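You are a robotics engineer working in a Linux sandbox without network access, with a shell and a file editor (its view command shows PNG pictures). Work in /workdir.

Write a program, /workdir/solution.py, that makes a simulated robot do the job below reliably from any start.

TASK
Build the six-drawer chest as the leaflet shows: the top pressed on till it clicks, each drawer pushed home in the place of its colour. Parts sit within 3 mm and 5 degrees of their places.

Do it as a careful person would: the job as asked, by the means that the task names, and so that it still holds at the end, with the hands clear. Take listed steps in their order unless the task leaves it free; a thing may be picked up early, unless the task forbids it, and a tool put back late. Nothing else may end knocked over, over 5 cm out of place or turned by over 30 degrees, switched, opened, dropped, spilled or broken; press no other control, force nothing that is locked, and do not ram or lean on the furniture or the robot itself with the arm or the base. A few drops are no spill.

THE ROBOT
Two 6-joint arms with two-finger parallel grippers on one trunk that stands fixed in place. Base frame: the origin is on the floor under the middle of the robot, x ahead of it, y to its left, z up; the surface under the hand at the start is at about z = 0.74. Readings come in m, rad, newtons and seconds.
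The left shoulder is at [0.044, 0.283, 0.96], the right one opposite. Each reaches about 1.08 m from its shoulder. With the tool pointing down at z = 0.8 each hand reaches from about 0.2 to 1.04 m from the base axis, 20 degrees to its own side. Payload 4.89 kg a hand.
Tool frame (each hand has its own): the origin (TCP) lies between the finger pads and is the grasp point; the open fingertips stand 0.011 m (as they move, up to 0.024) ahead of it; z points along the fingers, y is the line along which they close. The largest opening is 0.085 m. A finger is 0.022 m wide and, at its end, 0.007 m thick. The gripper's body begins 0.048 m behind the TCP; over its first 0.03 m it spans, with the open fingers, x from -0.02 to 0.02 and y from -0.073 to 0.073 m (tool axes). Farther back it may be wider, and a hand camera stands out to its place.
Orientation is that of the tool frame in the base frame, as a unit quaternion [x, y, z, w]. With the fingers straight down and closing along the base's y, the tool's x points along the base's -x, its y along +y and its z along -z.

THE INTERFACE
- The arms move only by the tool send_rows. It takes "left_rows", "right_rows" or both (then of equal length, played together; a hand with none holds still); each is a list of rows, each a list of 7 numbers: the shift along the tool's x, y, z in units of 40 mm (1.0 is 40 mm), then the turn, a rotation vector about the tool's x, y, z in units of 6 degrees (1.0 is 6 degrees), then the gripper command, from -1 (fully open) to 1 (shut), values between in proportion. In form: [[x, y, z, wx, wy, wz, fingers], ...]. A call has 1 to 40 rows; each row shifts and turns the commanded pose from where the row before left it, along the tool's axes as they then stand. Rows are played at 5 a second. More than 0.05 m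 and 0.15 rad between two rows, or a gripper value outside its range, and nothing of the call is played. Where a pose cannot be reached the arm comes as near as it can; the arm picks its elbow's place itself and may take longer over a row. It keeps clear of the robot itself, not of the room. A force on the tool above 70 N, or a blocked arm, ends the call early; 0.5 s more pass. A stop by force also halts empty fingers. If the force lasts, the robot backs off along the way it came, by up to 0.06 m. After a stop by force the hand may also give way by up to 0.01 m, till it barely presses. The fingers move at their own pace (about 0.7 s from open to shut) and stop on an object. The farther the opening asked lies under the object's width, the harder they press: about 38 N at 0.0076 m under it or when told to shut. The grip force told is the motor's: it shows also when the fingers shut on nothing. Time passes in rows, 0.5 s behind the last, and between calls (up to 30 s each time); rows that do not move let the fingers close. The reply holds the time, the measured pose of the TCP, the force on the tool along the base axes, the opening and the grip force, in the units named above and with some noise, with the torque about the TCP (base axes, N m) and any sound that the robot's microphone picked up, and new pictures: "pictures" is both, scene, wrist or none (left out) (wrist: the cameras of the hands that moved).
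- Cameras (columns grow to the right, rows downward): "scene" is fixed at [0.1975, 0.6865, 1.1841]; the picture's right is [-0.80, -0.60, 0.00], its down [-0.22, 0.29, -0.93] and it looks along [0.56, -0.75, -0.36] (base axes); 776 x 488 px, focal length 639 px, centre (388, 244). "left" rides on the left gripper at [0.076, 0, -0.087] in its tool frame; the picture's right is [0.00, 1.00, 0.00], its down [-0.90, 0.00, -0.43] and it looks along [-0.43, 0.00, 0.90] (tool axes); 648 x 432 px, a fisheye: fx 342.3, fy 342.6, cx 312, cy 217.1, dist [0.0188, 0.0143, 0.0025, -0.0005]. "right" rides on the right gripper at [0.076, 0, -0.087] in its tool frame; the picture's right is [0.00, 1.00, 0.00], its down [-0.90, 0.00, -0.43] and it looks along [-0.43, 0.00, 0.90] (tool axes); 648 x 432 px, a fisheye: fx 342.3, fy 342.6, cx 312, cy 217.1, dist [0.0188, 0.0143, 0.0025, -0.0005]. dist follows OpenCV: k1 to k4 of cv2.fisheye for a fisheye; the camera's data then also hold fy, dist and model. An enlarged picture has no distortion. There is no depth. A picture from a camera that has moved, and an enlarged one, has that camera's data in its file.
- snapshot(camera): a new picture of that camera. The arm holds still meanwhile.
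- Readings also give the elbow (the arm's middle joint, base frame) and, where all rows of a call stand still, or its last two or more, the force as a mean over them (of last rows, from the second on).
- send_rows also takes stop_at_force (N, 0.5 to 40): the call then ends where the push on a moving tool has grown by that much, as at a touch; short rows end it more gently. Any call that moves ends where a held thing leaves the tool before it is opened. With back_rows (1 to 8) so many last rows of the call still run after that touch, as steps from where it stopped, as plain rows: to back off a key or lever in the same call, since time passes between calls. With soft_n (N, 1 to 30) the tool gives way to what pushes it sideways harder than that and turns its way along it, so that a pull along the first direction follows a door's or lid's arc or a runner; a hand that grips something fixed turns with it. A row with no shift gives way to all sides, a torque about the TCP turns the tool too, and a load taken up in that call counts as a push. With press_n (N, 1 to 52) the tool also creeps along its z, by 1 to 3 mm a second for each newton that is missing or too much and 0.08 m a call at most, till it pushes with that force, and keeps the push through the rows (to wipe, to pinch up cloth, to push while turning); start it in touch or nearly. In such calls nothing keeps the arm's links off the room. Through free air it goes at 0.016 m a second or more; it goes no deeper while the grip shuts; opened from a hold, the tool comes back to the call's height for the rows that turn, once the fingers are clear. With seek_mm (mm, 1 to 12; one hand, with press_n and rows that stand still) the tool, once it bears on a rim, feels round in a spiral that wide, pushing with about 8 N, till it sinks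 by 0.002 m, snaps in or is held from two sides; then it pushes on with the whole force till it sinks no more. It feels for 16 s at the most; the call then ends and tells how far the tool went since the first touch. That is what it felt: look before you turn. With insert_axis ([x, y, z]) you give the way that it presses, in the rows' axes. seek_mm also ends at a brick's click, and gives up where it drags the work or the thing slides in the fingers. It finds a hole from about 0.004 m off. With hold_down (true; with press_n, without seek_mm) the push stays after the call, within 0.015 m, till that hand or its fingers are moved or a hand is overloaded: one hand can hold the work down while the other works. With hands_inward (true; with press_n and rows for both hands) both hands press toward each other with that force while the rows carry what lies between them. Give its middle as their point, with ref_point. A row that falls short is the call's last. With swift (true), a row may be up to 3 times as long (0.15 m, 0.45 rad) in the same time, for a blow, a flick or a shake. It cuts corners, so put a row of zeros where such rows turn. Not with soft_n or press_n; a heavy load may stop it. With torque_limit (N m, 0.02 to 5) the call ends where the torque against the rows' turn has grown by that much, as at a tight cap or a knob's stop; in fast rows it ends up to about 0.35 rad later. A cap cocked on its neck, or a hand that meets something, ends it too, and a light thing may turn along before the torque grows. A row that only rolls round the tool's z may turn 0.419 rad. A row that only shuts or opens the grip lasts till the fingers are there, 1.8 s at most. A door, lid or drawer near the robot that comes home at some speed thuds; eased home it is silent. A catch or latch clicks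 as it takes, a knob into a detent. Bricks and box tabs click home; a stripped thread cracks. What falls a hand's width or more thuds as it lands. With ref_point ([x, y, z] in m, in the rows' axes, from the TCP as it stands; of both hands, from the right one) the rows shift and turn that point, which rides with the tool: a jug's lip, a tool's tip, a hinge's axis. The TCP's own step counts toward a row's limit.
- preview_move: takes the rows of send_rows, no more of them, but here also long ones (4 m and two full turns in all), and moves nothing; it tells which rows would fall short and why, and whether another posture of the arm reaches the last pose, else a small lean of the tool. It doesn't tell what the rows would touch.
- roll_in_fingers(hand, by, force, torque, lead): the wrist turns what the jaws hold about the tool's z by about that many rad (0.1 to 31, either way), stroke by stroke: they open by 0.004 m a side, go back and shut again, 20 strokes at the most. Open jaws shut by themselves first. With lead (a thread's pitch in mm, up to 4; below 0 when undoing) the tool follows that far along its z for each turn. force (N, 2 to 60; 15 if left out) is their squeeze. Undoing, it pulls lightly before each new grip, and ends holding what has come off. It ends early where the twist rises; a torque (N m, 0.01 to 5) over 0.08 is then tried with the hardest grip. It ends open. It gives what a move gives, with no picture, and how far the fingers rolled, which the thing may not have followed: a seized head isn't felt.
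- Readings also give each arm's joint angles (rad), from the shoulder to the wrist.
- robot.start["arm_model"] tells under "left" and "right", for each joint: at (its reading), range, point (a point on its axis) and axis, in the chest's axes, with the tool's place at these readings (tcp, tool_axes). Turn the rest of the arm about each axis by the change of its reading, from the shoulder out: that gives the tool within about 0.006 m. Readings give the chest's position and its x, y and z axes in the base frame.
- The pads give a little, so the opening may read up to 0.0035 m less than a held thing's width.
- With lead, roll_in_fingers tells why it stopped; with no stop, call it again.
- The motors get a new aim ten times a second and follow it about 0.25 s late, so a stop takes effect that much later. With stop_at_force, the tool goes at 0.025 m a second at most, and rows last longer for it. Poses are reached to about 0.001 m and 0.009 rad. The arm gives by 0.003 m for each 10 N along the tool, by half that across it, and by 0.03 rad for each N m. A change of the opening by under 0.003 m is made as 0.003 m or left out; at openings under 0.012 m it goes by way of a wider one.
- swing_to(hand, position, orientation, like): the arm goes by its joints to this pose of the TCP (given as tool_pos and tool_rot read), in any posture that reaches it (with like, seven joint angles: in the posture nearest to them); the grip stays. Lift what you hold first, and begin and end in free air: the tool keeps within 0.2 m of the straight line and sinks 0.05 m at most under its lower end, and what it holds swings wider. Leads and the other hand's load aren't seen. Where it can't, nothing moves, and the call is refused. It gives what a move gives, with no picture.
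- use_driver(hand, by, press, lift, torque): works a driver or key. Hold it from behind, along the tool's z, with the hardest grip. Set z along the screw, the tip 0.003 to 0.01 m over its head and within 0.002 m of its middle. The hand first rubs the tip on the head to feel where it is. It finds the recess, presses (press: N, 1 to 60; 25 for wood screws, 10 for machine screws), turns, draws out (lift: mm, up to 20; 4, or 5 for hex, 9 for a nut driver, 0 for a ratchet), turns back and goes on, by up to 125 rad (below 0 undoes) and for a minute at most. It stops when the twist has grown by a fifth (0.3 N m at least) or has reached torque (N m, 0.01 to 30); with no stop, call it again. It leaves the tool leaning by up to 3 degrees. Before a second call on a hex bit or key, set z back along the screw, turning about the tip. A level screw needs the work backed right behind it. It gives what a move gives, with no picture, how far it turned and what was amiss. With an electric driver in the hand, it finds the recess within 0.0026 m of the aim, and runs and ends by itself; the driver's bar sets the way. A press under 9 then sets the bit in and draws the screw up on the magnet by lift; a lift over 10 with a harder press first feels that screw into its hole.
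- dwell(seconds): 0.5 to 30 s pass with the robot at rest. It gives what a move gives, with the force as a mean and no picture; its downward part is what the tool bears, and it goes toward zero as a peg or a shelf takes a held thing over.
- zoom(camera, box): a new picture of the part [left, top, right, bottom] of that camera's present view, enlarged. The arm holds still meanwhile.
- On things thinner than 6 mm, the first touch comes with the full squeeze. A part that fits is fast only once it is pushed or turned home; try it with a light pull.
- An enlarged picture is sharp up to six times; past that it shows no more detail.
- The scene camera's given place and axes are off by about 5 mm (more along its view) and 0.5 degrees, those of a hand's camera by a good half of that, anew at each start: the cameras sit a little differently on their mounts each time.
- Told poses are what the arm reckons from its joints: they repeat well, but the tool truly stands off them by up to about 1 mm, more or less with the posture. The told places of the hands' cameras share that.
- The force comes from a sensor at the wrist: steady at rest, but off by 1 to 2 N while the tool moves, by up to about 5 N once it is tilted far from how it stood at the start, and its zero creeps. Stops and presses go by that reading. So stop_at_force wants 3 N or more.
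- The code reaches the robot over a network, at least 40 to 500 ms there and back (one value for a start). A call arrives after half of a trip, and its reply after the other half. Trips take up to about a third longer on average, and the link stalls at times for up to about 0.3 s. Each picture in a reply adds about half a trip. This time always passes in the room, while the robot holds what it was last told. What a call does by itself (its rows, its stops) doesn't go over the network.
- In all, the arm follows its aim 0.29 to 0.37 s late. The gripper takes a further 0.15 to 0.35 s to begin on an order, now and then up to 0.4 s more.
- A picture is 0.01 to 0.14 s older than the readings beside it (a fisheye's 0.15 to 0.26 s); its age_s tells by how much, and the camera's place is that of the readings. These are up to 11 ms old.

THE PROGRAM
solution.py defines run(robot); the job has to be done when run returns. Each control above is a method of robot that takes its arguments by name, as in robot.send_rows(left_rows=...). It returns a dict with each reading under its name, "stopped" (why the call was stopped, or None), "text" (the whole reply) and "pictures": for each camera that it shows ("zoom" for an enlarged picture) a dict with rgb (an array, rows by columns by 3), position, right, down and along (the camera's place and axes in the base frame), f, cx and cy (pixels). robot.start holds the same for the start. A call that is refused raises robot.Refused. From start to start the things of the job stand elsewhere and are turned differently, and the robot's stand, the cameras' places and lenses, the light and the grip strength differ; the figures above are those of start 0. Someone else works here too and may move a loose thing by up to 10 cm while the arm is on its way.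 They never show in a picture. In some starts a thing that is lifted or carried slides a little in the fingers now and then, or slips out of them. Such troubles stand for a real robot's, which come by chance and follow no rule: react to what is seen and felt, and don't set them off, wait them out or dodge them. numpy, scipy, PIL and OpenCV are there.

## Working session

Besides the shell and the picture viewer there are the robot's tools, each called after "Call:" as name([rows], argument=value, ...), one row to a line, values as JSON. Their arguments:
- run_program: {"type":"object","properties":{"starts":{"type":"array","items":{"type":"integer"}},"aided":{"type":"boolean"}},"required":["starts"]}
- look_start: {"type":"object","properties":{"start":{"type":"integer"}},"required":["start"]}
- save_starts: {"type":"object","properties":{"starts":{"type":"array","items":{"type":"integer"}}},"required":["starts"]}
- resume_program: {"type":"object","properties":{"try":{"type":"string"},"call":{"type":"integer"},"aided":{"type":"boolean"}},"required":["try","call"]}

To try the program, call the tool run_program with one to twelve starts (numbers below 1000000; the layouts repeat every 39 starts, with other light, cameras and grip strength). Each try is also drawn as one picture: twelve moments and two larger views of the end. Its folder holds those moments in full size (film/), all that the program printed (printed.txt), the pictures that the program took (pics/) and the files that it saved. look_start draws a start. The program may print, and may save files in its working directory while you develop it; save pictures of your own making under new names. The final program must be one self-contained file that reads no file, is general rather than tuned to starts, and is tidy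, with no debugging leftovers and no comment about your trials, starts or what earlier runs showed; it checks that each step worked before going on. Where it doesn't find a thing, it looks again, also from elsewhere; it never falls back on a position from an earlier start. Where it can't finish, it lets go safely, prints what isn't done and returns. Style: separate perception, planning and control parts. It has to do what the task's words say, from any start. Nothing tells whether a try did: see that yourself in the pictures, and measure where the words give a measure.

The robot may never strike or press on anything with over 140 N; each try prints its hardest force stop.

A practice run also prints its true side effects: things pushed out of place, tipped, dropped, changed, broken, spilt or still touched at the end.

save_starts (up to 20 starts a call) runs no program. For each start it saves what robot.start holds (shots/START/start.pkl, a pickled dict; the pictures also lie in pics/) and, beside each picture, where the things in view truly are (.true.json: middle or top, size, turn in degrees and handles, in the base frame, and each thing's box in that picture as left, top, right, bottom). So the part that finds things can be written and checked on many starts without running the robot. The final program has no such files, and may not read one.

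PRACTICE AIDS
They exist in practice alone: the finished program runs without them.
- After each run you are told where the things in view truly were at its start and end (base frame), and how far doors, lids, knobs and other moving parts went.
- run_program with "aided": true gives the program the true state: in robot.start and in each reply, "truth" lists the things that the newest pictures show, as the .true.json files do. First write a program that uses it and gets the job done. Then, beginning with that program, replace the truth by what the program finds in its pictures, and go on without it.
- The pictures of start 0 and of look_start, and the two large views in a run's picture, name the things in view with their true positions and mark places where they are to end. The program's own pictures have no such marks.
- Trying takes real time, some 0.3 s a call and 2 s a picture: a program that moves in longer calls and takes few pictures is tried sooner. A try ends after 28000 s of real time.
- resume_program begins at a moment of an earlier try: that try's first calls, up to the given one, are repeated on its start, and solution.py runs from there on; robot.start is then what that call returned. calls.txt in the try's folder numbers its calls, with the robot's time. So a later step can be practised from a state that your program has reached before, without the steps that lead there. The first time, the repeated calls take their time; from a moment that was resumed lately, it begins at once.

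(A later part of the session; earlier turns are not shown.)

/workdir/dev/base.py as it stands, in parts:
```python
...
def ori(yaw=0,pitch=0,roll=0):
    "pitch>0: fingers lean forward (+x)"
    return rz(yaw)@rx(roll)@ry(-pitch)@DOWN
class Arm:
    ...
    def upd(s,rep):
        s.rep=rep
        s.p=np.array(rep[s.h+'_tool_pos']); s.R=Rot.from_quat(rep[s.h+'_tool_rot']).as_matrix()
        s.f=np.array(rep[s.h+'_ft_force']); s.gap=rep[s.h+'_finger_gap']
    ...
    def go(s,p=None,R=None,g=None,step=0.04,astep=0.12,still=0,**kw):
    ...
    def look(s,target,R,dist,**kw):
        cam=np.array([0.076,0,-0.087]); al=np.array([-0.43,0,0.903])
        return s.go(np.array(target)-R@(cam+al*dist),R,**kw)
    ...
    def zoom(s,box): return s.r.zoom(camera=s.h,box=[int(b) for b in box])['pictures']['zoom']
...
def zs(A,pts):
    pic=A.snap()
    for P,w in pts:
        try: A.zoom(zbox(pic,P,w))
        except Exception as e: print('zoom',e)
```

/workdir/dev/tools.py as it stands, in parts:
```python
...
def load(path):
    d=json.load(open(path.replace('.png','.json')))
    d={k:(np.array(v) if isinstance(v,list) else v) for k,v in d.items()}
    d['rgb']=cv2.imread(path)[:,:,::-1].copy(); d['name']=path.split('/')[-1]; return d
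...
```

Call:
run_program(starts=[0], aided=true)

```text
start 0: the program ran to its end; ended at 57 s after 56 calls; force stops 0; side effects: none; picture: runs/005_start0/film.png
truly, at the start (base frame, m): ribbed upright middle [0.85, 0.09, 0.811], turned -90.0 degrees; ribbed upright middle [0.85, 0.152, 0.811], turned -90.0 degrees; ribbed upright middle [0.85, 0.214, 0.811], turned -90.0 degrees; back sheet middle [0.83, 0.291, 0.811], turned 0.0 degrees; chest shelf middle [0.672, 0.052, 0.763], turned -90.0 degrees; chest shelf middle [0.672, 0.138, 0.763], turned -90.0 degrees; chest shelf middle [0.672, 0.224, 0.763], turned -90.0 degrees; chest shelf middle [0.672, 0.31, 0.763], turned -90.0 degrees; small yellow drawer middle [0.849, -0.312, 0.77], turned -90.0 degrees; small blue drawer middle [0.679, -0.22, 0.77], turned -90.0 degrees; small blue drawer middle [0.644, -0.493, 0.77], turned -84.0 degrees; small red drawer middle [0.849, -0.22, 0.77], turned -90.0 degrees; small red drawer middle [0.679, -0.404, 0.77], turned -90.0 degrees; small yellow drawer middle [0.679, -0.312, 0.77], turned -90.0 degrees; chest top middle [0.661, -0.07, 0.77], turned -90.0 degrees; chest frame middle [0.816, -0.07, 0.821], turned -90.0 degrees
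truly, at the end (base frame, m): ribbed upright middle [0.85, 0.09, 0.811], turned -90.0 degrees; ribbed upright middle [0.85, 0.152, 0.811], turned -90.0 degrees; ribbed upright middle [0.85, 0.214, 0.811], turned -90.0 degrees; back sheet middle [0.83, 0.291, 0.811], turned 0.0 degrees; chest shelf middle [0.672, 0.052, 0.763], turned -90.0 degrees; chest shelf middle [0.672, 0.138, 0.763], turned -90.0 degrees; chest shelf middle [0.672, 0.224, 0.763], turned -90.0 degrees; chest shelf middle [0.672, 0.31, 0.763], turned -90.0 degrees; small yellow drawer middle [0.849, -0.312, 0.77], turned -90.0 degrees; small blue drawer middle [0.679, -0.22, 0.77], turned -90.0 degrees; small blue drawer middle [0.644, -0.493, 0.77], turned -84.0 degrees; small red drawer middle [0.849, -0.22, 0.77], turned -90.0 degrees; small red drawer middle [0.679, -0.404, 0.77], turned -90.0 degrees; small yellow drawer middle [0.679, -0.312, 0.77], turned -90.0 degrees; chest top middle [0.661, -0.07, 0.77], turned -90.0 degrees; chest frame middle [0.816, -0.07, 0.821], turned -90.0 degrees
, 2.731, 1.716, 0.173] [-0.5  0.8  0.6] 39.8
yaw -1 [0.3 0.1 0.1] [-0.05  0.    0.47] [0.236, 0.51, 0.0, 1.536, 2.731, 1.716, 0.173] [-0.3  1.   0.9] 40.7
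yaw -1 [0.2 0.1 0.1] [0. 0. 0.] [0.237, 0.51, 0.0, 1.534, 2.73, 1.723, 0.182] [-0.4  1.   0.9] 41.6
yaw -1 [0.3 0.1 0. ] [0. 0. 0.] [0.237, 0.51, 0.0, 1.534, 2.73, 1.723, 0.182] [-0.4  1.   1.2] 42.4
yaw -1 [0.3 0.1 0.1] [0. 0. 0.] [0.237, 0.51, 0.0, 1.534, 2.73, 1.723, 0.182] [-0.3  0.9  1.4] 43.3
big 1 [ 0.2 -0.1 20.4] [0. 0. 0.] [0.237, 0.489, 0.0, 1.51, 2.683, 1.723, 0.182] [-0.5  0.6  0.5] 44.2
big -1 [-0.2 -0.1 -0.1] [ 0.   -0.15  0.  ] [0.237, 0.51, 0.0, 1.536, 2.73, 1.723, 0.182] [-0.6  0.3  1. ] 45.1
big 1 [ 0.  -0.2 20.7] [0. 0. 0.] [0.237, 0.489, 0.0, 1.51, 2.683, 1.723, 0.182] [-0.1 -0.1 -0.1] 45.9
big -1 [-0.3  0.1  0.5] [0. 0. 0.] [0.237, 0.51, 0.0, 1.534, 2.728, 1.723, 0.182] [-0.3  1.   1.5] 46.8
big 1 [ 0.  -0.1 20.1] [0. 0. 0.] [0.237, 0.489, 0.0, 1.51, 2.684, 1.723, 0.182] [-0.2  0.3  0.1] 47.7
big -1 [-0.3  0.1  0.7] [ 0.   -0.15  0.  ] [0.237, 0.51, 0.0, 1.534, 2.728, 1.723, 0.182] [-0.3  0.7  0.7] 48.5
time: 51.2
left_tool_pos: [0.5, 0.4502, 1.1502]
left_tool_rot: [0.0, 1.0, 0.0, -0.001]
left_ft_force: [0.1, 0.0, -0.1]
left_mean force: [-0.02, -0.03, -0.14]
left_ft_torque: [0.0, 0.01, 0.01]
left_finger_gap: 0.0852
left_finger_force: 0.1
left_joint angles: [-0.377, -0.169, 0.0, 1.705, 1.534, 1.571, -0.377]
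left_elbow: [-0.004, 0.387, 1.379]
right_tool_pos: [0.7997, -0.1401, 1.0308]
right_tool_rot: [-0.001, 0.94, 0.0, 0.342]
right_ft_force: [-0.3, 1.0, 1.1]
right_mean force: [-0.37, 0.97, 0.93]
right_ft_torque: [-0.17, 0.06, -0.02]
right_finger_gap: 0.0
right_finger_force: 30.6
right_joint angles: [0.237, 0.51, 0.0, 1.534, 2.728, 1.723, 0.182]
right_elbow: [0.2601, -0.3639, 1.3311]
right joints allow a turn about the tool's z of: [2.793, -3.142]
chest position: [-0.0, -0.0, 0.96]
chest axes: [[1.0, 0.0, 0.0], [0.0, 1.0, 0.0], [0.0, 0.0, 1.0]]
['stopped', 'text', 'time', 'left_tool_pos', 'left_tool_rot', 'left_ft_force', 'left_mean force', 'left_ft_torque', 'left_finger_gap', 'left_finger_force', 'left_joint angles', 'left_elbow', 'right_tool_pos', 'right_tool_rot', 'right_ft_force', 'right_mean force', 'right_ft_torque', 'right_finger_gap', 'right_finger_force', 'right_joint angles', 'right_elbow', "right joints allow a turn about the tool's z of", 'chest position', 'chest axes', 'truth', 'pictures']
0.8 0.0079 52.5
0.5 0.0209 53.9
0 0.0427 55.2
-0.5 0.0641 56.5
every row is in reach
```

```bash
cd /workdir; cat $(ls -d runs/* | tail -1)/printed.txt
```

```text
left at [0.4999 0.4503 1.1504] err [-0.1  0.3  0.4] [-0.23 -0.11  0.  ] f [ 0.1 -0.2 -0.4] gap 0.0852 q [-0.38, -0.169, 0.0, 1.705, 1.534, 1.567, -0.379]
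right at [ 0.8    -0.1401  1.0301] err [ 0.  -0.1  0.1] [-0.04  0.01  0.11] f [-0.6  0.4  0.7] gap 0.0852 q [0.237, 0.51, 0.0, 1.534, 2.73, 1.723, 0.182]
zero [0. 0. 0.] [0. 0. 0.] [0.237, 0.51, 0.0, 1.534, 2.73, 1.723, 0.182] [-0.7  0.5  0.8] 5.4
zero [0. 0. 0.] [0. 0. 0.] [0.237, 0.51, 0.0, 1.534, 2.73, 1.723, 0.182] [-0.7  0.7  0.8] 6.5
zero [0. 0. 0.] [0. 0. 0.] [0.237, 0.51, 0.0, 1.534, 2.73, 1.723, 0.182] [-0.5  0.5  0.8] 7.6
dwell [0. 0. 0.] [0. 0. 0.] [0.237, 0.51, 0.0, 1.534, 2.73, 1.723, 0.182] [-0.5  0.6  1.2] 10.2
ax1 1 [0. 0. 0.] [0. 0. 0.] [0.237, 0.51, 0.0, 1.534, 2.73, 1.723, 0.182] [-0.5  0.7  0.4] 11.0
ax1 1 [0. 0. 0.] [0. 0. 0.] [0.237, 0.51, 0.0, 1.534, 2.73, 1.723, 0.182] [-0.1  0.3  0.7] 11.9
ax1 1 [ 0.5  1.4 -0.1] [0. 0. 0.] [0.241, 0.511, 0.0, 1.531, 2.728, 1.724, 0.183] [-0.7  0.4  0.6] 12.8
ax1 1 [ 0.5  1.4 -0.1] [0. 0. 0.] [0.241, 0.511, 0.0, 1.531, 2.728, 1.724, 0.183] [-0.5  0.5  0.8] 13.6
ax1 1 [ 0.5  1.4 -0.1] [0. 0. 0.] [0.241, 0.511, 0.0, 1.531, 2.728, 1.724, 0.183] [-0.4  0.5  0.9] 14.5
ax1 -1 [ 0.5  1.4 -0.1] [0. 0. 0.] [0.241, 0.511, 0.0, 1.531, 2.728, 1.724, 0.183] [-0.5  0.3  0.9] 15.4
ax1 -1 [ 0.5  1.4 -0.1] [0. 0. 0.] [0.241, 0.511, 0.0, 1.531, 2.728, 1.724, 0.183] [-0.5  0.6  0.7] 16.3
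ax1 -1 [ 0.5  1.4 -0.1] [0. 0. 0.] [0.241, 0.511, 0.0, 1.531, 2.728, 1.724, 0.183] [-0.6  0.3  0.9] 17.1
ax1 -1 [ 0.1 -0.2 -0.1] [0. 0. 0.] [0.237, 0.51, 0.0, 1.534, 2.73, 1.723, 0.182] [0.2 0.5 0.6] 18.0
ax1 -1 [ 0.1 -0.1 -0.1] [0. 0. 0.] [0.237, 0.51, 0.0, 1.534, 2.73, 1.723, 0.182] [-0.1  0.5  0.5] 18.9
ax0 1 [ 0.1 -0.1 -0.1] [0. 0. 0.] [0.237, 0.51, 0.0, 1.534, 2.73, 1.723, 0.182] [0.  0.9 1.1] 19.8
ax0 1 [ 0.1 -0.1 -0.1] [0. 0. 0.] [0.237, 0.51, 0.0, 1.534, 2.73, 1.723, 0.182] [0.  0.7 0.4] 20.6
ax0 1 [0.9 0.6 0. ] [0. 0. 0.] [0.239, 0.513, 0.0, 1.531, 2.728, 1.723, 0.182] [-0.1  0.7  1. ] 21.5
ax0 1 [0.9 0.5 0. ] [0. 0. 0.] [0.239, 0.513, 0.0, 1.531, 2.728, 1.723, 0.182] [-0.5  0.7  0.8] 22.4
ax0 1 [ 1.5 -0.4  0.1] [0. 0. 0.] [0.237, 0.513, 0.0, 1.531, 2.728, 1.723, 0.18] [-0.8  0.8  0.9] 23.2
ax0 -1 [ 1.5 -0.4  0.1] [0. 0. 0.] [0.237, 0.513, 0.0, 1.531, 2.728, 1.723, 0.18] [-0.3  1.1  0.8] 24.1
ax0 -1 [ 1.5 -0.4  0.1] [0. 0. 0.] [0.237, 0.513, 0.0, 1.531, 2.728, 1.723, 0.18] [-0.5  1.1  0.6] 25.0
ax0 -1 [1.  0.7 0. ] [ 0.   -0.15  0.  ] [0.239, 0.513, 0.0, 1.531, 2.728, 1.723, 0.182] [-0.7  0.9  0.5] 25.9
ax0 -1 [1.  0.6 0. ] [-0.04  0.    0.11] [0.239, 0.513, 0.0, 1.531, 2.728, 1.723, 0.182] [-0.6  1.2  0.9] 26.7
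ax0 -1 [ 0.2 -0.2  0. ] [ 0.   -0.15  0.  ] [0.237, 0.51, 0.0, 1.534, 2.73, 1.723, 0.182] [-1.1  1.2  0.7] 27.6
ax2 1 [ 0.2 -0.2  0. ] [0. 0. 0.] [0.237, 0.51, 0.0, 1.534, 2.73, 1.723, 0.182] [-0.8  1.2  0.9] 28.5
ax2 1 [ 0.  -0.1  1.1] [0. 0. 0.] [0.237, 0.51, 0.0, 1.532, 2.728, 1.723, 0.182] [-0.6  0.6  0.9] 29.4
ax2 1 [ 0.  -0.1  1.1] [0. 0. 0.] [0.237, 0.51, 0.0, 1.532, 2.728, 1.723, 0.182] [-1.   0.7  0.5] 30.2
ax2 1 [0.  0.  1.1] [0. 0. 0.] [0.237, 0.51, 0.0, 1.532, 2.728, 1.723, 0.182] [-0.9  0.9  0.4] 31.1
ax2 1 [0.  0.  1.1] [0. 0. 0.] [0.237, 0.51, 0.0, 1.532, 2.728, 1.723, 0.182] [-0.8  1.2  0.6] 32.0
ax2 -1 [ 0.  -0.1  1.1] [0. 0. 0.] [0.237, 0.51, 0.0, 1.532, 2.728, 1.723, 0.182] [-0.8  0.9  0.8] 32.8
ax2 -1 [ 0.  -0.1  1.1] [0. 0. 0.] [0.237, 0.51, 0.0, 1.532, 2.728, 1.723, 0.182] [-1.3  1.   0.6] 33.7
ax2 -1 [0.  0.  1.1] [0. 0. 0.] [0.237, 0.51, 0.0, 1.532, 2.728, 1.723, 0.182] [-0.6  1.2  0.7] 34.6
ax2 -1 [0.  0.  1.1] [0. 0. 0.] [0.237, 0.51, 0.0, 1.532, 2.728, 1.723, 0.182] [-0.8  1.   0.5] 35.5
ax2 -1 [0.3 0.1 0.1] [0. 0. 0.] [0.237, 0.51, 0.0, 1.534, 2.73, 1.723, 0.182] [-0.3  0.9  1. ] 36.3
yaw 1 [0.3 0.1 0. ] [0. 0. 0.] [0.237, 0.51, 0.0, 1.534, 2.73, 1.723, 0.182] [-0.5  0.9  1.1] 37.2
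yaw 1 [0.3 0.1 0.1] [0. 0. 0.] [0.237, 0.51, 0.0, 1.534, 2.73, 1.723, 0.182] [-0.4  0.6  1.1] 38.1
yaw 1 [0.3 0.1 0.1] [0. 0. 0.] [0.237, 0.51, 0.0, 1.534, 2.73, 1.723, 0.182] [-0.5  0.7  1.2] 38.9
yaw 1 [0.3 0.  0. ] [-0.05 -0.15  0.47] [0.236, 0.51, 0.0, 1.536, 2.731, 1.716, 0.173] [-0.5  0.8  0.6] 39.8
yaw -1 [0.3 0.1 0.1] [-0.05  0.    0.47] [0.236, 0.51, 0.0, 1.536, 2.731, 1.716, 0.173] [-0.3  1.   0.9] 40.7
yaw -1 [0.2 0.1 0.1] [0. 0. 0.] [0.237, 0.51, 0.0, 1.534, 2.73, 1.723, 0.182] [-0.4  1.   0.9] 41.6
yaw -1 [0.3 0.1 0. ] [0. 0. 0.] [0.237, 0.51, 0.0, 1.534, 2.73, 1.723, 0.182] [-0.4  1.   1.2] 42.4
yaw -1 [0.3 0.1 0.1] [0. 0. 0.] [0.237, 0.51, 0.0, 1.534, 2.73, 1.723, 0.182] [-0.3  0.9  1.4] 43.3
big 1 [ 0.2 -0.1 20.4] [0. 0. 0.] [0.237, 0.489, 0.0, 1.51, 2.683, 1.723, 0.182] [-0.5  0.6  0.5] 44.2
big -1 [-0.2 -0.1 -0.1] [ 0.   -0.15  0.  ] [0.237, 0.51, 0.0, 1.536, 2.73, 1.723, 0.182] [-0.6  0.3  1. ] 45.1
big 1 [ 0.  -0.2 20.7] [0. 0. 0.] [0.237, 0.489, 0.0, 1.51, 2.683, 1.723, 0.182] [-0.1 -0.1 -0.1] 45.9
big -1 [-0.3  0.1  0.5] [0. 0. 0.] [0.237, 0.51, 0.0, 1.534, 2.728, 1.723, 0.182] [-0.3  1.   1.5] 46.8
big 1 [ 0.  -0.1 20.1] [0. 0. 0.] [0.237, 0.489, 0.0, 1.51, 2.684, 1.723, 0.182] [-0.2  0.3  0.1] 47.7
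big -1 [-0.3  0.1  0.7] [ 0.   -0.15  0.  ] [0.237, 0.51, 0.0, 1.534, 2.728, 1.723, 0.182] [-0.3  0.7  0.7] 48.5
time: 51.2
left_tool_pos: [0.5, 0.4502, 1.1502]
left_tool_rot: [0.0, 1.0, 0.0, -0.001]
left_ft_force: [0.1, 0.0, -0.1]
left_mean force: [-0.02, -0.03, -0.14]
left_ft_torque: [0.0, 0.01, 0.01]
left_finger_gap: 0.0852
left_finger_force: 0.1
left_joint angles: [-0.377, -0.169, 0.0, 1.705, 1.534, 1.571, -0.377]
left_elbow: [-0.004, 0.387, 1.379]
right_tool_pos: [0.7997, -0.1401, 1.0308]
right_tool_rot: [-0.001, 0.94, 0.0, 0.342]
right_ft_force: [-0.3, 1.0, 1.1]
right_mean force: [-0.37, 0.97, 0.93]
right_ft_torque: [-0.17, 0.06, -0.02]
right_finger_gap: 0.0
right_finger_force: 30.6
right_joint angles: [0.237, 0.51, 0.0, 1.534, 2.728, 1.723, 0.182]
right_elbow: [0.2601, -0.3639, 1.3311]
right joints allow a turn about the tool's z of: [2.793, -3.142]
chest position: [-0.0, -0.0, 0.96]
chest axes: [[1.0, 0.0, 0.0], [0.0, 1.0, 0.0], [0.0, 0.0, 1.0]]
['stopped', 'text', 'time', 'left_tool_pos', 'left_tool_rot', 'left_ft_force', 'left_mean force', 'left_ft_torque', 'left_finger_gap', 'left_finger_force', 'left_joint angles', 'left_elbow', 'right_tool_pos', 'right_tool_rot', 'right_ft_force', 'right_mean force', 'right_ft_torque', 'right_finger_gap', 'right_finger_force', 'right_joint angles', 'right_elbow', "right joints allow a turn about the tool's z of", 'chest position', 'chest axes', 'truth', 'pictures']
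0.8 0.0079 52.5
0.5 0.0209 53.9
0 0.0427 55.2
-0.5 0.0641 56.5
every row is in reach
```

```bash
cd /workdir; cat > dev/e4.py <<'EOF'
import time, json
def run(robot):
    t0=time.time()
    L=Arm(robot,'left'); R=Arm(robot,'right')
    L.go([0.5,0.45,1.15])
    R.go([0.80,-0.14,1.03],ori(0,40),still=3)
    p0=R.p.copy(); R0=R.R.copy()
    rng=np.random.default_rng(0); log=[]
    cp=np.zeros(3); cR=R0.copy()
    for size,asize,n,nrow in ((3,0,14,1),(6,0,14,1),(1.2,0,14,1),(0,1.5,12,1),(3,1.5,12,1),(10,0,10,3)):
        for i in range(n):
            tp=rng.uniform(-1,1,3)*size/1000; tR=Rot.from_rotvec(np.radians(rng.uniform(-1,1,3)*asize)).as_matrix()@R0
            rows=R.rows(tp,tR,-1,step=np.linalg.norm(tp-cp)/nrow+1e-6,p0=cp,R0=cR)
            rep=robot.send_rows(right_rows=rows+[[0,0,0,0,0,0,-1]]*2,pictures='none'); R.upd(rep)
            log.append([size,asize,*((tp-cp)*1000),*((R.p-p0-tp)*1000),*np.degrees(Rot.from_matrix(tR@cR.T).as_rotvec()),*np.degrees(Rot.from_matrix(R.R@tR.T).as_rotvec()),*((R.p-p0)*1000)])
            cp,cR=tp,tR
    np.save('log.npy',log); print('wall',time.time()-t0)
EOF
cat dev/base.py dev/e4.py > solution.py
```

```text
(no output)
```

Call:
run_program(starts=[0], aided=true)

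```text
start 0: the program ran to its end; ended at 105 s after 78 calls; force stops 0; side effects: none; picture: runs/006_start0/film.png
truly, at the start (base frame, m): ribbed upright middle [0.85, 0.09, 0.811], turned -90.0 degrees; ribbed upright middle [0.85, 0.152, 0.811], turned -90.0 degrees; ribbed upright middle [0.85, 0.214, 0.811], turned -90.0 degrees; back sheet middle [0.83, 0.291, 0.811], turned 0.0 degrees; chest shelf middle [0.672, 0.052, 0.763], turned -90.0 degrees; chest shelf middle [0.672, 0.138, 0.763], turned -90.0 degrees; chest shelf middle [0.672, 0.224, 0.763], turned -90.0 degrees; chest shelf middle [0.672, 0.31, 0.763], turned -90.0 degrees; small yellow drawer middle [0.849, -0.312, 0.77], turned -90.0 degrees; small blue drawer middle [0.679, -0.22, 0.77], turned -90.0 degrees; small blue drawer middle [0.644, -0.493, 0.77], turned -84.0 degrees; small red drawer middle [0.849, -0.22, 0.77], turned -90.0 degrees; small red drawer middle [0.679, -0.404, 0.77], turned -90.0 degrees; small yellow drawer middle [0.679, -0.312, 0.77], turned -90.0 degrees; chest top middle [0.661, -0.07, 0.77], turned -90.0 degrees; chest frame middle [0.816, -0.07, 0.821], turned -90.0 degrees
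truly, at the end (base frame, m): ribbed upright middle [0.85, 0.09, 0.811], turned -90.0 degrees; ribbed upright middle [0.85, 0.152, 0.811], turned -90.0 degrees; ribbed upright middle [0.85, 0.214, 0.811], turned -90.0 degrees; back sheet middle [0.83, 0.291, 0.811], turned 0.0 degrees; chest shelf middle [0.672, 0.052, 0.763], turned -90.0 degrees; chest shelf middle [0.672, 0.138, 0.763], turned -90.0 degrees; chest shelf middle [0.672, 0.224, 0.763], turned -90.0 degrees; chest shelf middle [0.672, 0.31, 0.763], turned -90.0 degrees; small yellow drawer middle [0.849, -0.312, 0.77], turned -90.0 degrees; small blue drawer middle [0.679, -0.22, 0.77], turned -90.0 degrees; small blue drawer middle [0.644, -0.493, 0.77], turned -84.0 degrees; small red drawer middle [0.849, -0.22, 0.77], turned -90.0 degrees; small red drawer middle [0.679, -0.404, 0.77], turned -90.0 degrees; small yellow drawer middle [0.679, -0.312, 0.77], turned -90.0 degrees; chest top middle [0.661, -0.07, 0.77], turned -90.0 degrees; chest frame middle [0.816, -0.07, 0.821], turned -90.0 degrees
left at [0.4997 0.4501 1.1506] err [-0.3  0.1  0.6] [-0.23 -0.11  0.  ] f [ 0.2 -0.4 -0.5] gap 0.0852 q [-0.379, -0.169, 0.0, 1.705, 1.534, 1.567, -0.379]
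right at [ 0.7997 -0.1401  1.0301] err [-0.3 -0.1  0.1] [ 0.12 -0.13 -0.32] f [-0.6  0.4  1.1] gap 0.0852 q [0.239, 0.51, 0.0, 1.534, 2.73, 1.726, 0.19]
wall 90.65924382209778
```

```bash
cd /workdir; D=$(ls -d runs/* | tail -1); ls $D; python3 -c "
import numpy as np
np.set_printoptions(linewidth=200,suppress=True,precision=2)
l=np.load('$D/log.npy')
a=np.radians(31); M=np.array([[np.cos(a),np.sin(a),0],[-np.sin(a),np.cos(a),0],[0,0,1]])
for r in l: print(r[:2],'step',(M@r[2:5]).round(1),'err',(M@r[5:8]).round(1),'abs',(M@r[14:17]).round(1),*((r[8:11].round(1),r[11:14].round(2)) if r[1] else ()))
"
```

```text
calls.txt
film
film.png
log.npy
pics
printed.txt
solution.py
[3. 0.] step [-0.  -1.6 -2.8] err [ 0.4 -0.4  0.8] abs [ 0.4 -2.  -2. ]
[3. 0.] step [1.3 2.5 3. ] err [ 1.2 -0.2 -0.2] abs [2.5 0.6 0.1]
[3. 0.] step [-0.9 -4.4  1.1] err [ 0.4 -0.6  0. ] abs [ 0.8 -4.1  1.4]
[3. 0.] step [-1.7  3.7 -4.2] err [ 0.5  0.2 -0.1] abs [-0.8  0.5 -2.9]
[3. 0.] step [ 1.5 -1.2  5.8] err [0.4 0.3 0.4] abs [ 0.7 -0.6  3.4]
[3. 0.] step [ 0.4 -0.2 -5.2] err [-0.  -0.7  0.4] abs [ 0.6 -1.9 -1.8]
[3. 0.] step [0.5 3.2 4.8] err [ 0.6 -0.5 -0. ] abs [1.7 1.5 2.6]
[3. 0.] step [-1.1 -3.2 -3.3] err [0.7 0.3 0.1] abs [ 0.7 -0.9 -0.6]
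[3. 0.] step [-1.1  4.1  2.4] err [-0.1  0.2  0.7] abs [-1.2  3.2  2.4]
[3. 0.] step [-0.8 -4.3 -2. ] err [0.5 0.1 0.4] abs [-1.4 -1.2  0.1]
[3. 0.] step [ 0.5  0.  -2.2] err [-0.1  0.2  0.5] abs [-1.5 -1.1 -2. ]
[3. 0.] step [1.2 4.5 1.6] err [ 0.3 -0.1  0. ] abs [ 0.1  3.1 -0.8]
[3. 0.] step [ 1.3 -0.7  0.8] err [0.1 0.  0. ] abs [1.2 2.6 0. ]
[3. 0.] step [ 1.1 -4.1  1.5] err [0.7 0.1 0.6] abs [ 2.8 -1.5  2.1]
[6. 0.] step [-1.6  4.5  1. ] err [ 0.6 -0.5  0.4] abs [1.2 2.4 2.9]
[6. 0.] step [ 6.7 -0.8 -8.4] err [ 0.4 -0.   0.3] abs [ 7.7  2.1 -5.5]
[6. 0.] step [-8.   4.9 10.5] err [ 0.6 -0.1  0.3] abs [-0.1  7.   5. ]
[6. 0.] step [ 6.4 -4.5 -7.5] err [-0.1 -0.4  0.1] abs [ 5.6  2.1 -2.7]
[6. 0.] step [-9.   2.7  4.2] err [ 0.4 -0.3  0.3] abs [-2.9  4.9  1.7]
[6. 0.] step [ 6.  -6.7  3.8] err [0.5 0.1 0.3] abs [ 3.3 -1.4  5.4]
[6. 0.] step [-4.8  1.7  0.4] err [1.1 0.1 0.4] abs [-1.   0.3  6. ]
[6. 0.] step [  4.3  -5.5 -10.1] err [ 0.  -0.   0.1] abs [ 2.3 -5.2 -4.4]
[6. 0.] step [1.3 3.9 2. ] err [0.4 0.4 0.3] abs [ 3.9 -0.8 -2.2]
[6. 0.] step [ 0.4 -2.9  3.2] err [0.3 0.1 0.1] abs [ 4.2 -4.1  0.7]
[6. 0.] step [-2.3  9.  -6.1] err [0.5 0.  0.5] abs [ 2.1  4.8 -5. ]
[6. 0.] step [-7.4 -3.2  0.4] err [ 0.2 -0.1 -0. ] abs [-5.7  1.6 -5.1]
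[6. 0.] step [ 8.1 -8.2  9.4] err [ 0.3 -0.3  0.9] abs [ 2.5 -6.9  5.3]
[6. 0.] step [ 0.6 11.6 -1.1] err [ 0.7 -0.4 -0. ] abs [3.5 4.5 3.3]
[1.2 0. ] step [-2.  -5.4 -3.7] err [-0.1 -0.3  0.2] abs [ 0.7 -0.8 -0.2]
[1.2 0. ] step [0.4 0.6 0.8] err [0.4 0.2 0.4] abs [1.6 0.3 0.8]
[1.2 0. ] step [-0.7 -1.1 -1.3] err [0.4 0.1 0.5] abs [ 0.8 -0.8 -0.4]
[1.2 0. ] step [-0.1  1.9  1. ] err [ 0.2 -0.5  0.8] abs [0.5 0.5 0.9]
[1.2 0. ] step [-0.8 -1.8  1. ] err [-0.1  0.2  0.7] abs [-0.5 -0.7  1.9]
[1.2 0. ] step [ 1.6  0.5 -1.6] err [ 0.4 -0.4  0.3] abs [ 1.5 -0.8 -0.1]
[1.2 0. ] step [-0.8  0.5  1.5] err [0.2 0.4 0.9] abs [0.5 0.5 2. ]
[1.2 0. ] step [-1.1  0.1 -2.2] err [ 0.  -0.1  0.8] abs [-0.8  0.1 -0.2]
[1.2 0. ] step [ 1.5 -0.7  2. ] err [-0.  -0.3  0.2] abs [ 0.7 -0.8  1.2]
[1.2 0. ] step [-2.1  0.2 -0.1] err [0.3 0.2 0.2] abs [-1.1 -0.1  1.1]
[1.2 0. ] step [ 1.5 -0.2 -0.4] err [ 0.6 -0.2  0.6] abs [ 0.7 -0.8  1.1]
[1.2 0. ] step [-0.9  1.3 -1.2] err [ 0.4 -0.4  0.8] abs [-0.3  0.3  0.1]
[1.2 0. ] step [0.7 0.7 1.4] err [ 0.6 -0.3  0.6] abs [0.5 1.1 1.3]
[1.2 0. ] step [ 0.9 -0.7 -1.8] err [ 0.8 -0.   0.3] abs [ 1.7  0.6 -0.7]
[0.  1.5] step [-0.8 -0.7  1. ] err [ 0.1 -0.6  0.8] abs [ 0.1 -0.6  0.8] [-0.2  1.1 -1.2] [ 0.08 -0.01  0.33]
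[0.  1.5] step [0. 0. 0.] err [-0.  -0.6  0.8] abs [-0.  -0.6  0.8] [-0.3 -0.2  0.4] [-0.03 -0.01  0.37]
[0.  1.5] step [0. 0. 0.] err [-0.1 -0.5  0.7] abs [-0.1 -0.5  0.7] [-0.6 -1.2 -0.7] [-0.04  0.03  0.45]
[0.  1.5] step [0. 0. 0.] err [0.3 0.2 0.4] abs [0.3 0.2 0.4] [1.8 1.2 2.9] [-0.    0.16  0.24]
[0.  1.5] step [0. 0. 0.] err [0.2 0.3 0.3] abs [0.2 0.3 0.3] [ 0.8 -0.9 -0.7] [-0.26  0.34  0.4 ]
[0.  1.5] step [0. 0. 0.] err [ 0.2 -0.2  0.6] abs [ 0.2 -0.2  0.6] [-0.8 -0.6  0. ] [ 0.05 -0.11  0.41]
[0.  1.5] step [0. 0. 0.] err [ 0.4 -0.3  0.8] abs [ 0.4 -0.3  0.8] [-1.9  0.5 -1. ] [-0.06  0.08  0.21]
[0.  1.5] step [0. 0. 0.] err [ 0.2 -0.4  0.6] abs [ 0.2 -0.4  0.6] [2.6 0.6 1.2] [-0.03  0.06  0.23]
[0.  1.5] step [0. 0. 0.] err [ 0.2 -0.2  0.6] abs [ 0.2 -0.2  0.6] [-0.7 -0.4  0. ] [-0.09 -0.06  0.2 ]
[0.  1.5] step [0. 0. 0.] err [ 0.2 -0.2  0.7] abs [ 0.2 -0.2  0.7] [-1.1 -1.2 -1.3] [-0.02  0.41  0.27]
[0.  1.5] step [0. 0. 0.] err [ 0.4 -0.1  0.7] abs [ 0.4 -0.1  0.7] [-0.7  1.7 -0.3] [-0.17 -0.05  0.19]
[0.  1.5] step [0. 0. 0.] err [ 0.6 -0.7  1.2] abs [ 0.6 -0.7  1.2] [ 1.1  0.5 -0.6] [-0.1   0.26  0.33]
[3.  1.5] step [ 0.5 -1.5 -1.9] err [-0.4 -0.3  0.8] abs [ 0.1 -1.8 -1.1] [ 0.6 -1.6  0.7] [-0.09  0.05  0.3 ]
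[3.  1.5] step [ 0.9 -1.4  2. ] err [0.2 0.1 0.9] abs [ 1.6 -2.8  1. ] [-2.  -0.6  1.7] [0.04 0.29 0.29]
[3.  1.5] step [ 0.3  2.3 -1.7] err [ 0.5 -0.3  0.9] abs [ 2.1 -0.9 -0.8] [ 1.6 -0.4 -0.5] [0.08 0.12 0.31]
[3.  1.5] step [-0.1  0.7  2.3] err [0.6 0.1 0.8] abs [2.2 0.2 1.5] [-1.5  0.7 -0.4] [0.03 0.3  0.17]
[3.  1.5] step [-0.6  2.8  1.9] err [-0.  -0.5  0.6] abs [0.9 2.3 3.1] [0.2 1.  0.4] [-0.14 -0.01  0.32]
[3.  1.5] step [-3.4 -2.7 -1.2] err [ 0.3 -0.5  0.7] abs [-2.2 -0.3  2. ] [ 2.2 -0.7 -1.4] [0.07 0.36 0.64]
[3.  1.5] step [ 4.4 -0.7 -1.4] err [0.3 0.  1.1] abs [ 2.2 -0.5  1. ] [-1.9 -0.8 -0.7] [-0.05  0.1   0.55]
[3.  1.5] step [-2.5 -1.3  3. ] err [ 0.1 -0.6  0. ] abs [-0.4 -2.4  2.9] [-0.4  1.2  1.1] [0.02 0.4  0.13]
[3.  1.5] step [-0.1  3.9 -2. ] err [ 0.4 -0.3  0.3] abs [-0.2  1.9  1.2] [ 1.9 -1.1 -0.1] [-0.24  0.16  0.23]
[3.  1.5] step [ 0.5 -2.5 -3.6] err [ 0.4 -0.1  0.8] abs [ 0.3 -0.5 -2. ] [-1.6  2.6 -0.6] [-0.03  0.27  0.3 ]
[3.  1.5] step [2.9 1.  2.1] err [-0.  -0.2  0.4] abs [ 2.8  0.3 -0.3] [ 0.8 -0.4  1.5] [-0.06  0.11  0.25]
[3.  1.5] step [-0.3 -0.3  1.8] err [0.5 0.2 1. ] abs [3.  0.5 2.1] [ 1.3  0.  -1.5] [-0.05  0.12  0.06]
[10.  0.] step [-2.5 -9.9 -2.6] err [ 0.3 -0.7  0.9] abs [  0.3 -10.3  -0.6]
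[10.  0.] step [-12.    5.3  -2.1] err [ 0.2 -0.5  1.3] abs [-11.9  -4.8  -2.2]
[10.  0.] step [ 7.3  9.2 12.7] err [ 0.2 -0.5  0.4] abs [-4.5  4.3  9.6]
[10.  0.] step [16.5 -4.  -3.6] err [ 0.1  0.  -0.1] abs [11.8  0.8  5.5]
[10.  0.] step [-14.1  -5.8  -0. ] err [ 0.4 -0.2 -0.2] abs [-1.9 -5.1  5.4]
[10.  0.] step [  8.    7.7 -13.4] err [0.1 0.3 0.1] abs [ 5.7  3.  -7.7]
[10.  0.] step [-1.4 -3.2 12.5] err [-0.2 -0.4  0.1] abs [ 4.  -0.9  4.8]
[10.  0.] step [-6.8  6.7 -0.7] err [ 0.2 -0.   0.1] abs [-2.4  6.1  4. ]
[10.  0.] step [ 6.7 -0.6 -4.2] err [-0.2 -0.   0.1] abs [ 3.9  5.5 -0.2]
[10.  0.] step [ 3.1 -1.8  3.8] err [-0.4 -0.2 -0.4] abs [6.8 3.5 3.2]
```

```bash
cd /workdir
cat > dev/e5.py <<'EOF'
def run(robot):
    L=Arm(robot,'left'); R=Arm(robot,'right')
    R.go([0.6,-0.15,1.0],ori(90,0))
    T=np.array([0.6,-0.15,1.04])
    L.look(T+[0,0,0.03],ori(-90,60),0.42,still=2)
    for g in (-1,-0.4,0.5,1):
        R.go(g=g); zs(L,[(T,200)])
    R.go(R=ori(0,0),g=0.5); zs(L,[(T+[0,0,0.04],280)])
    robot.zoom(camera='scene',box=[380,0,776,300])
EOF
cat dev/base.py dev/e5.py > solution.py
```

```text
(no output)
```

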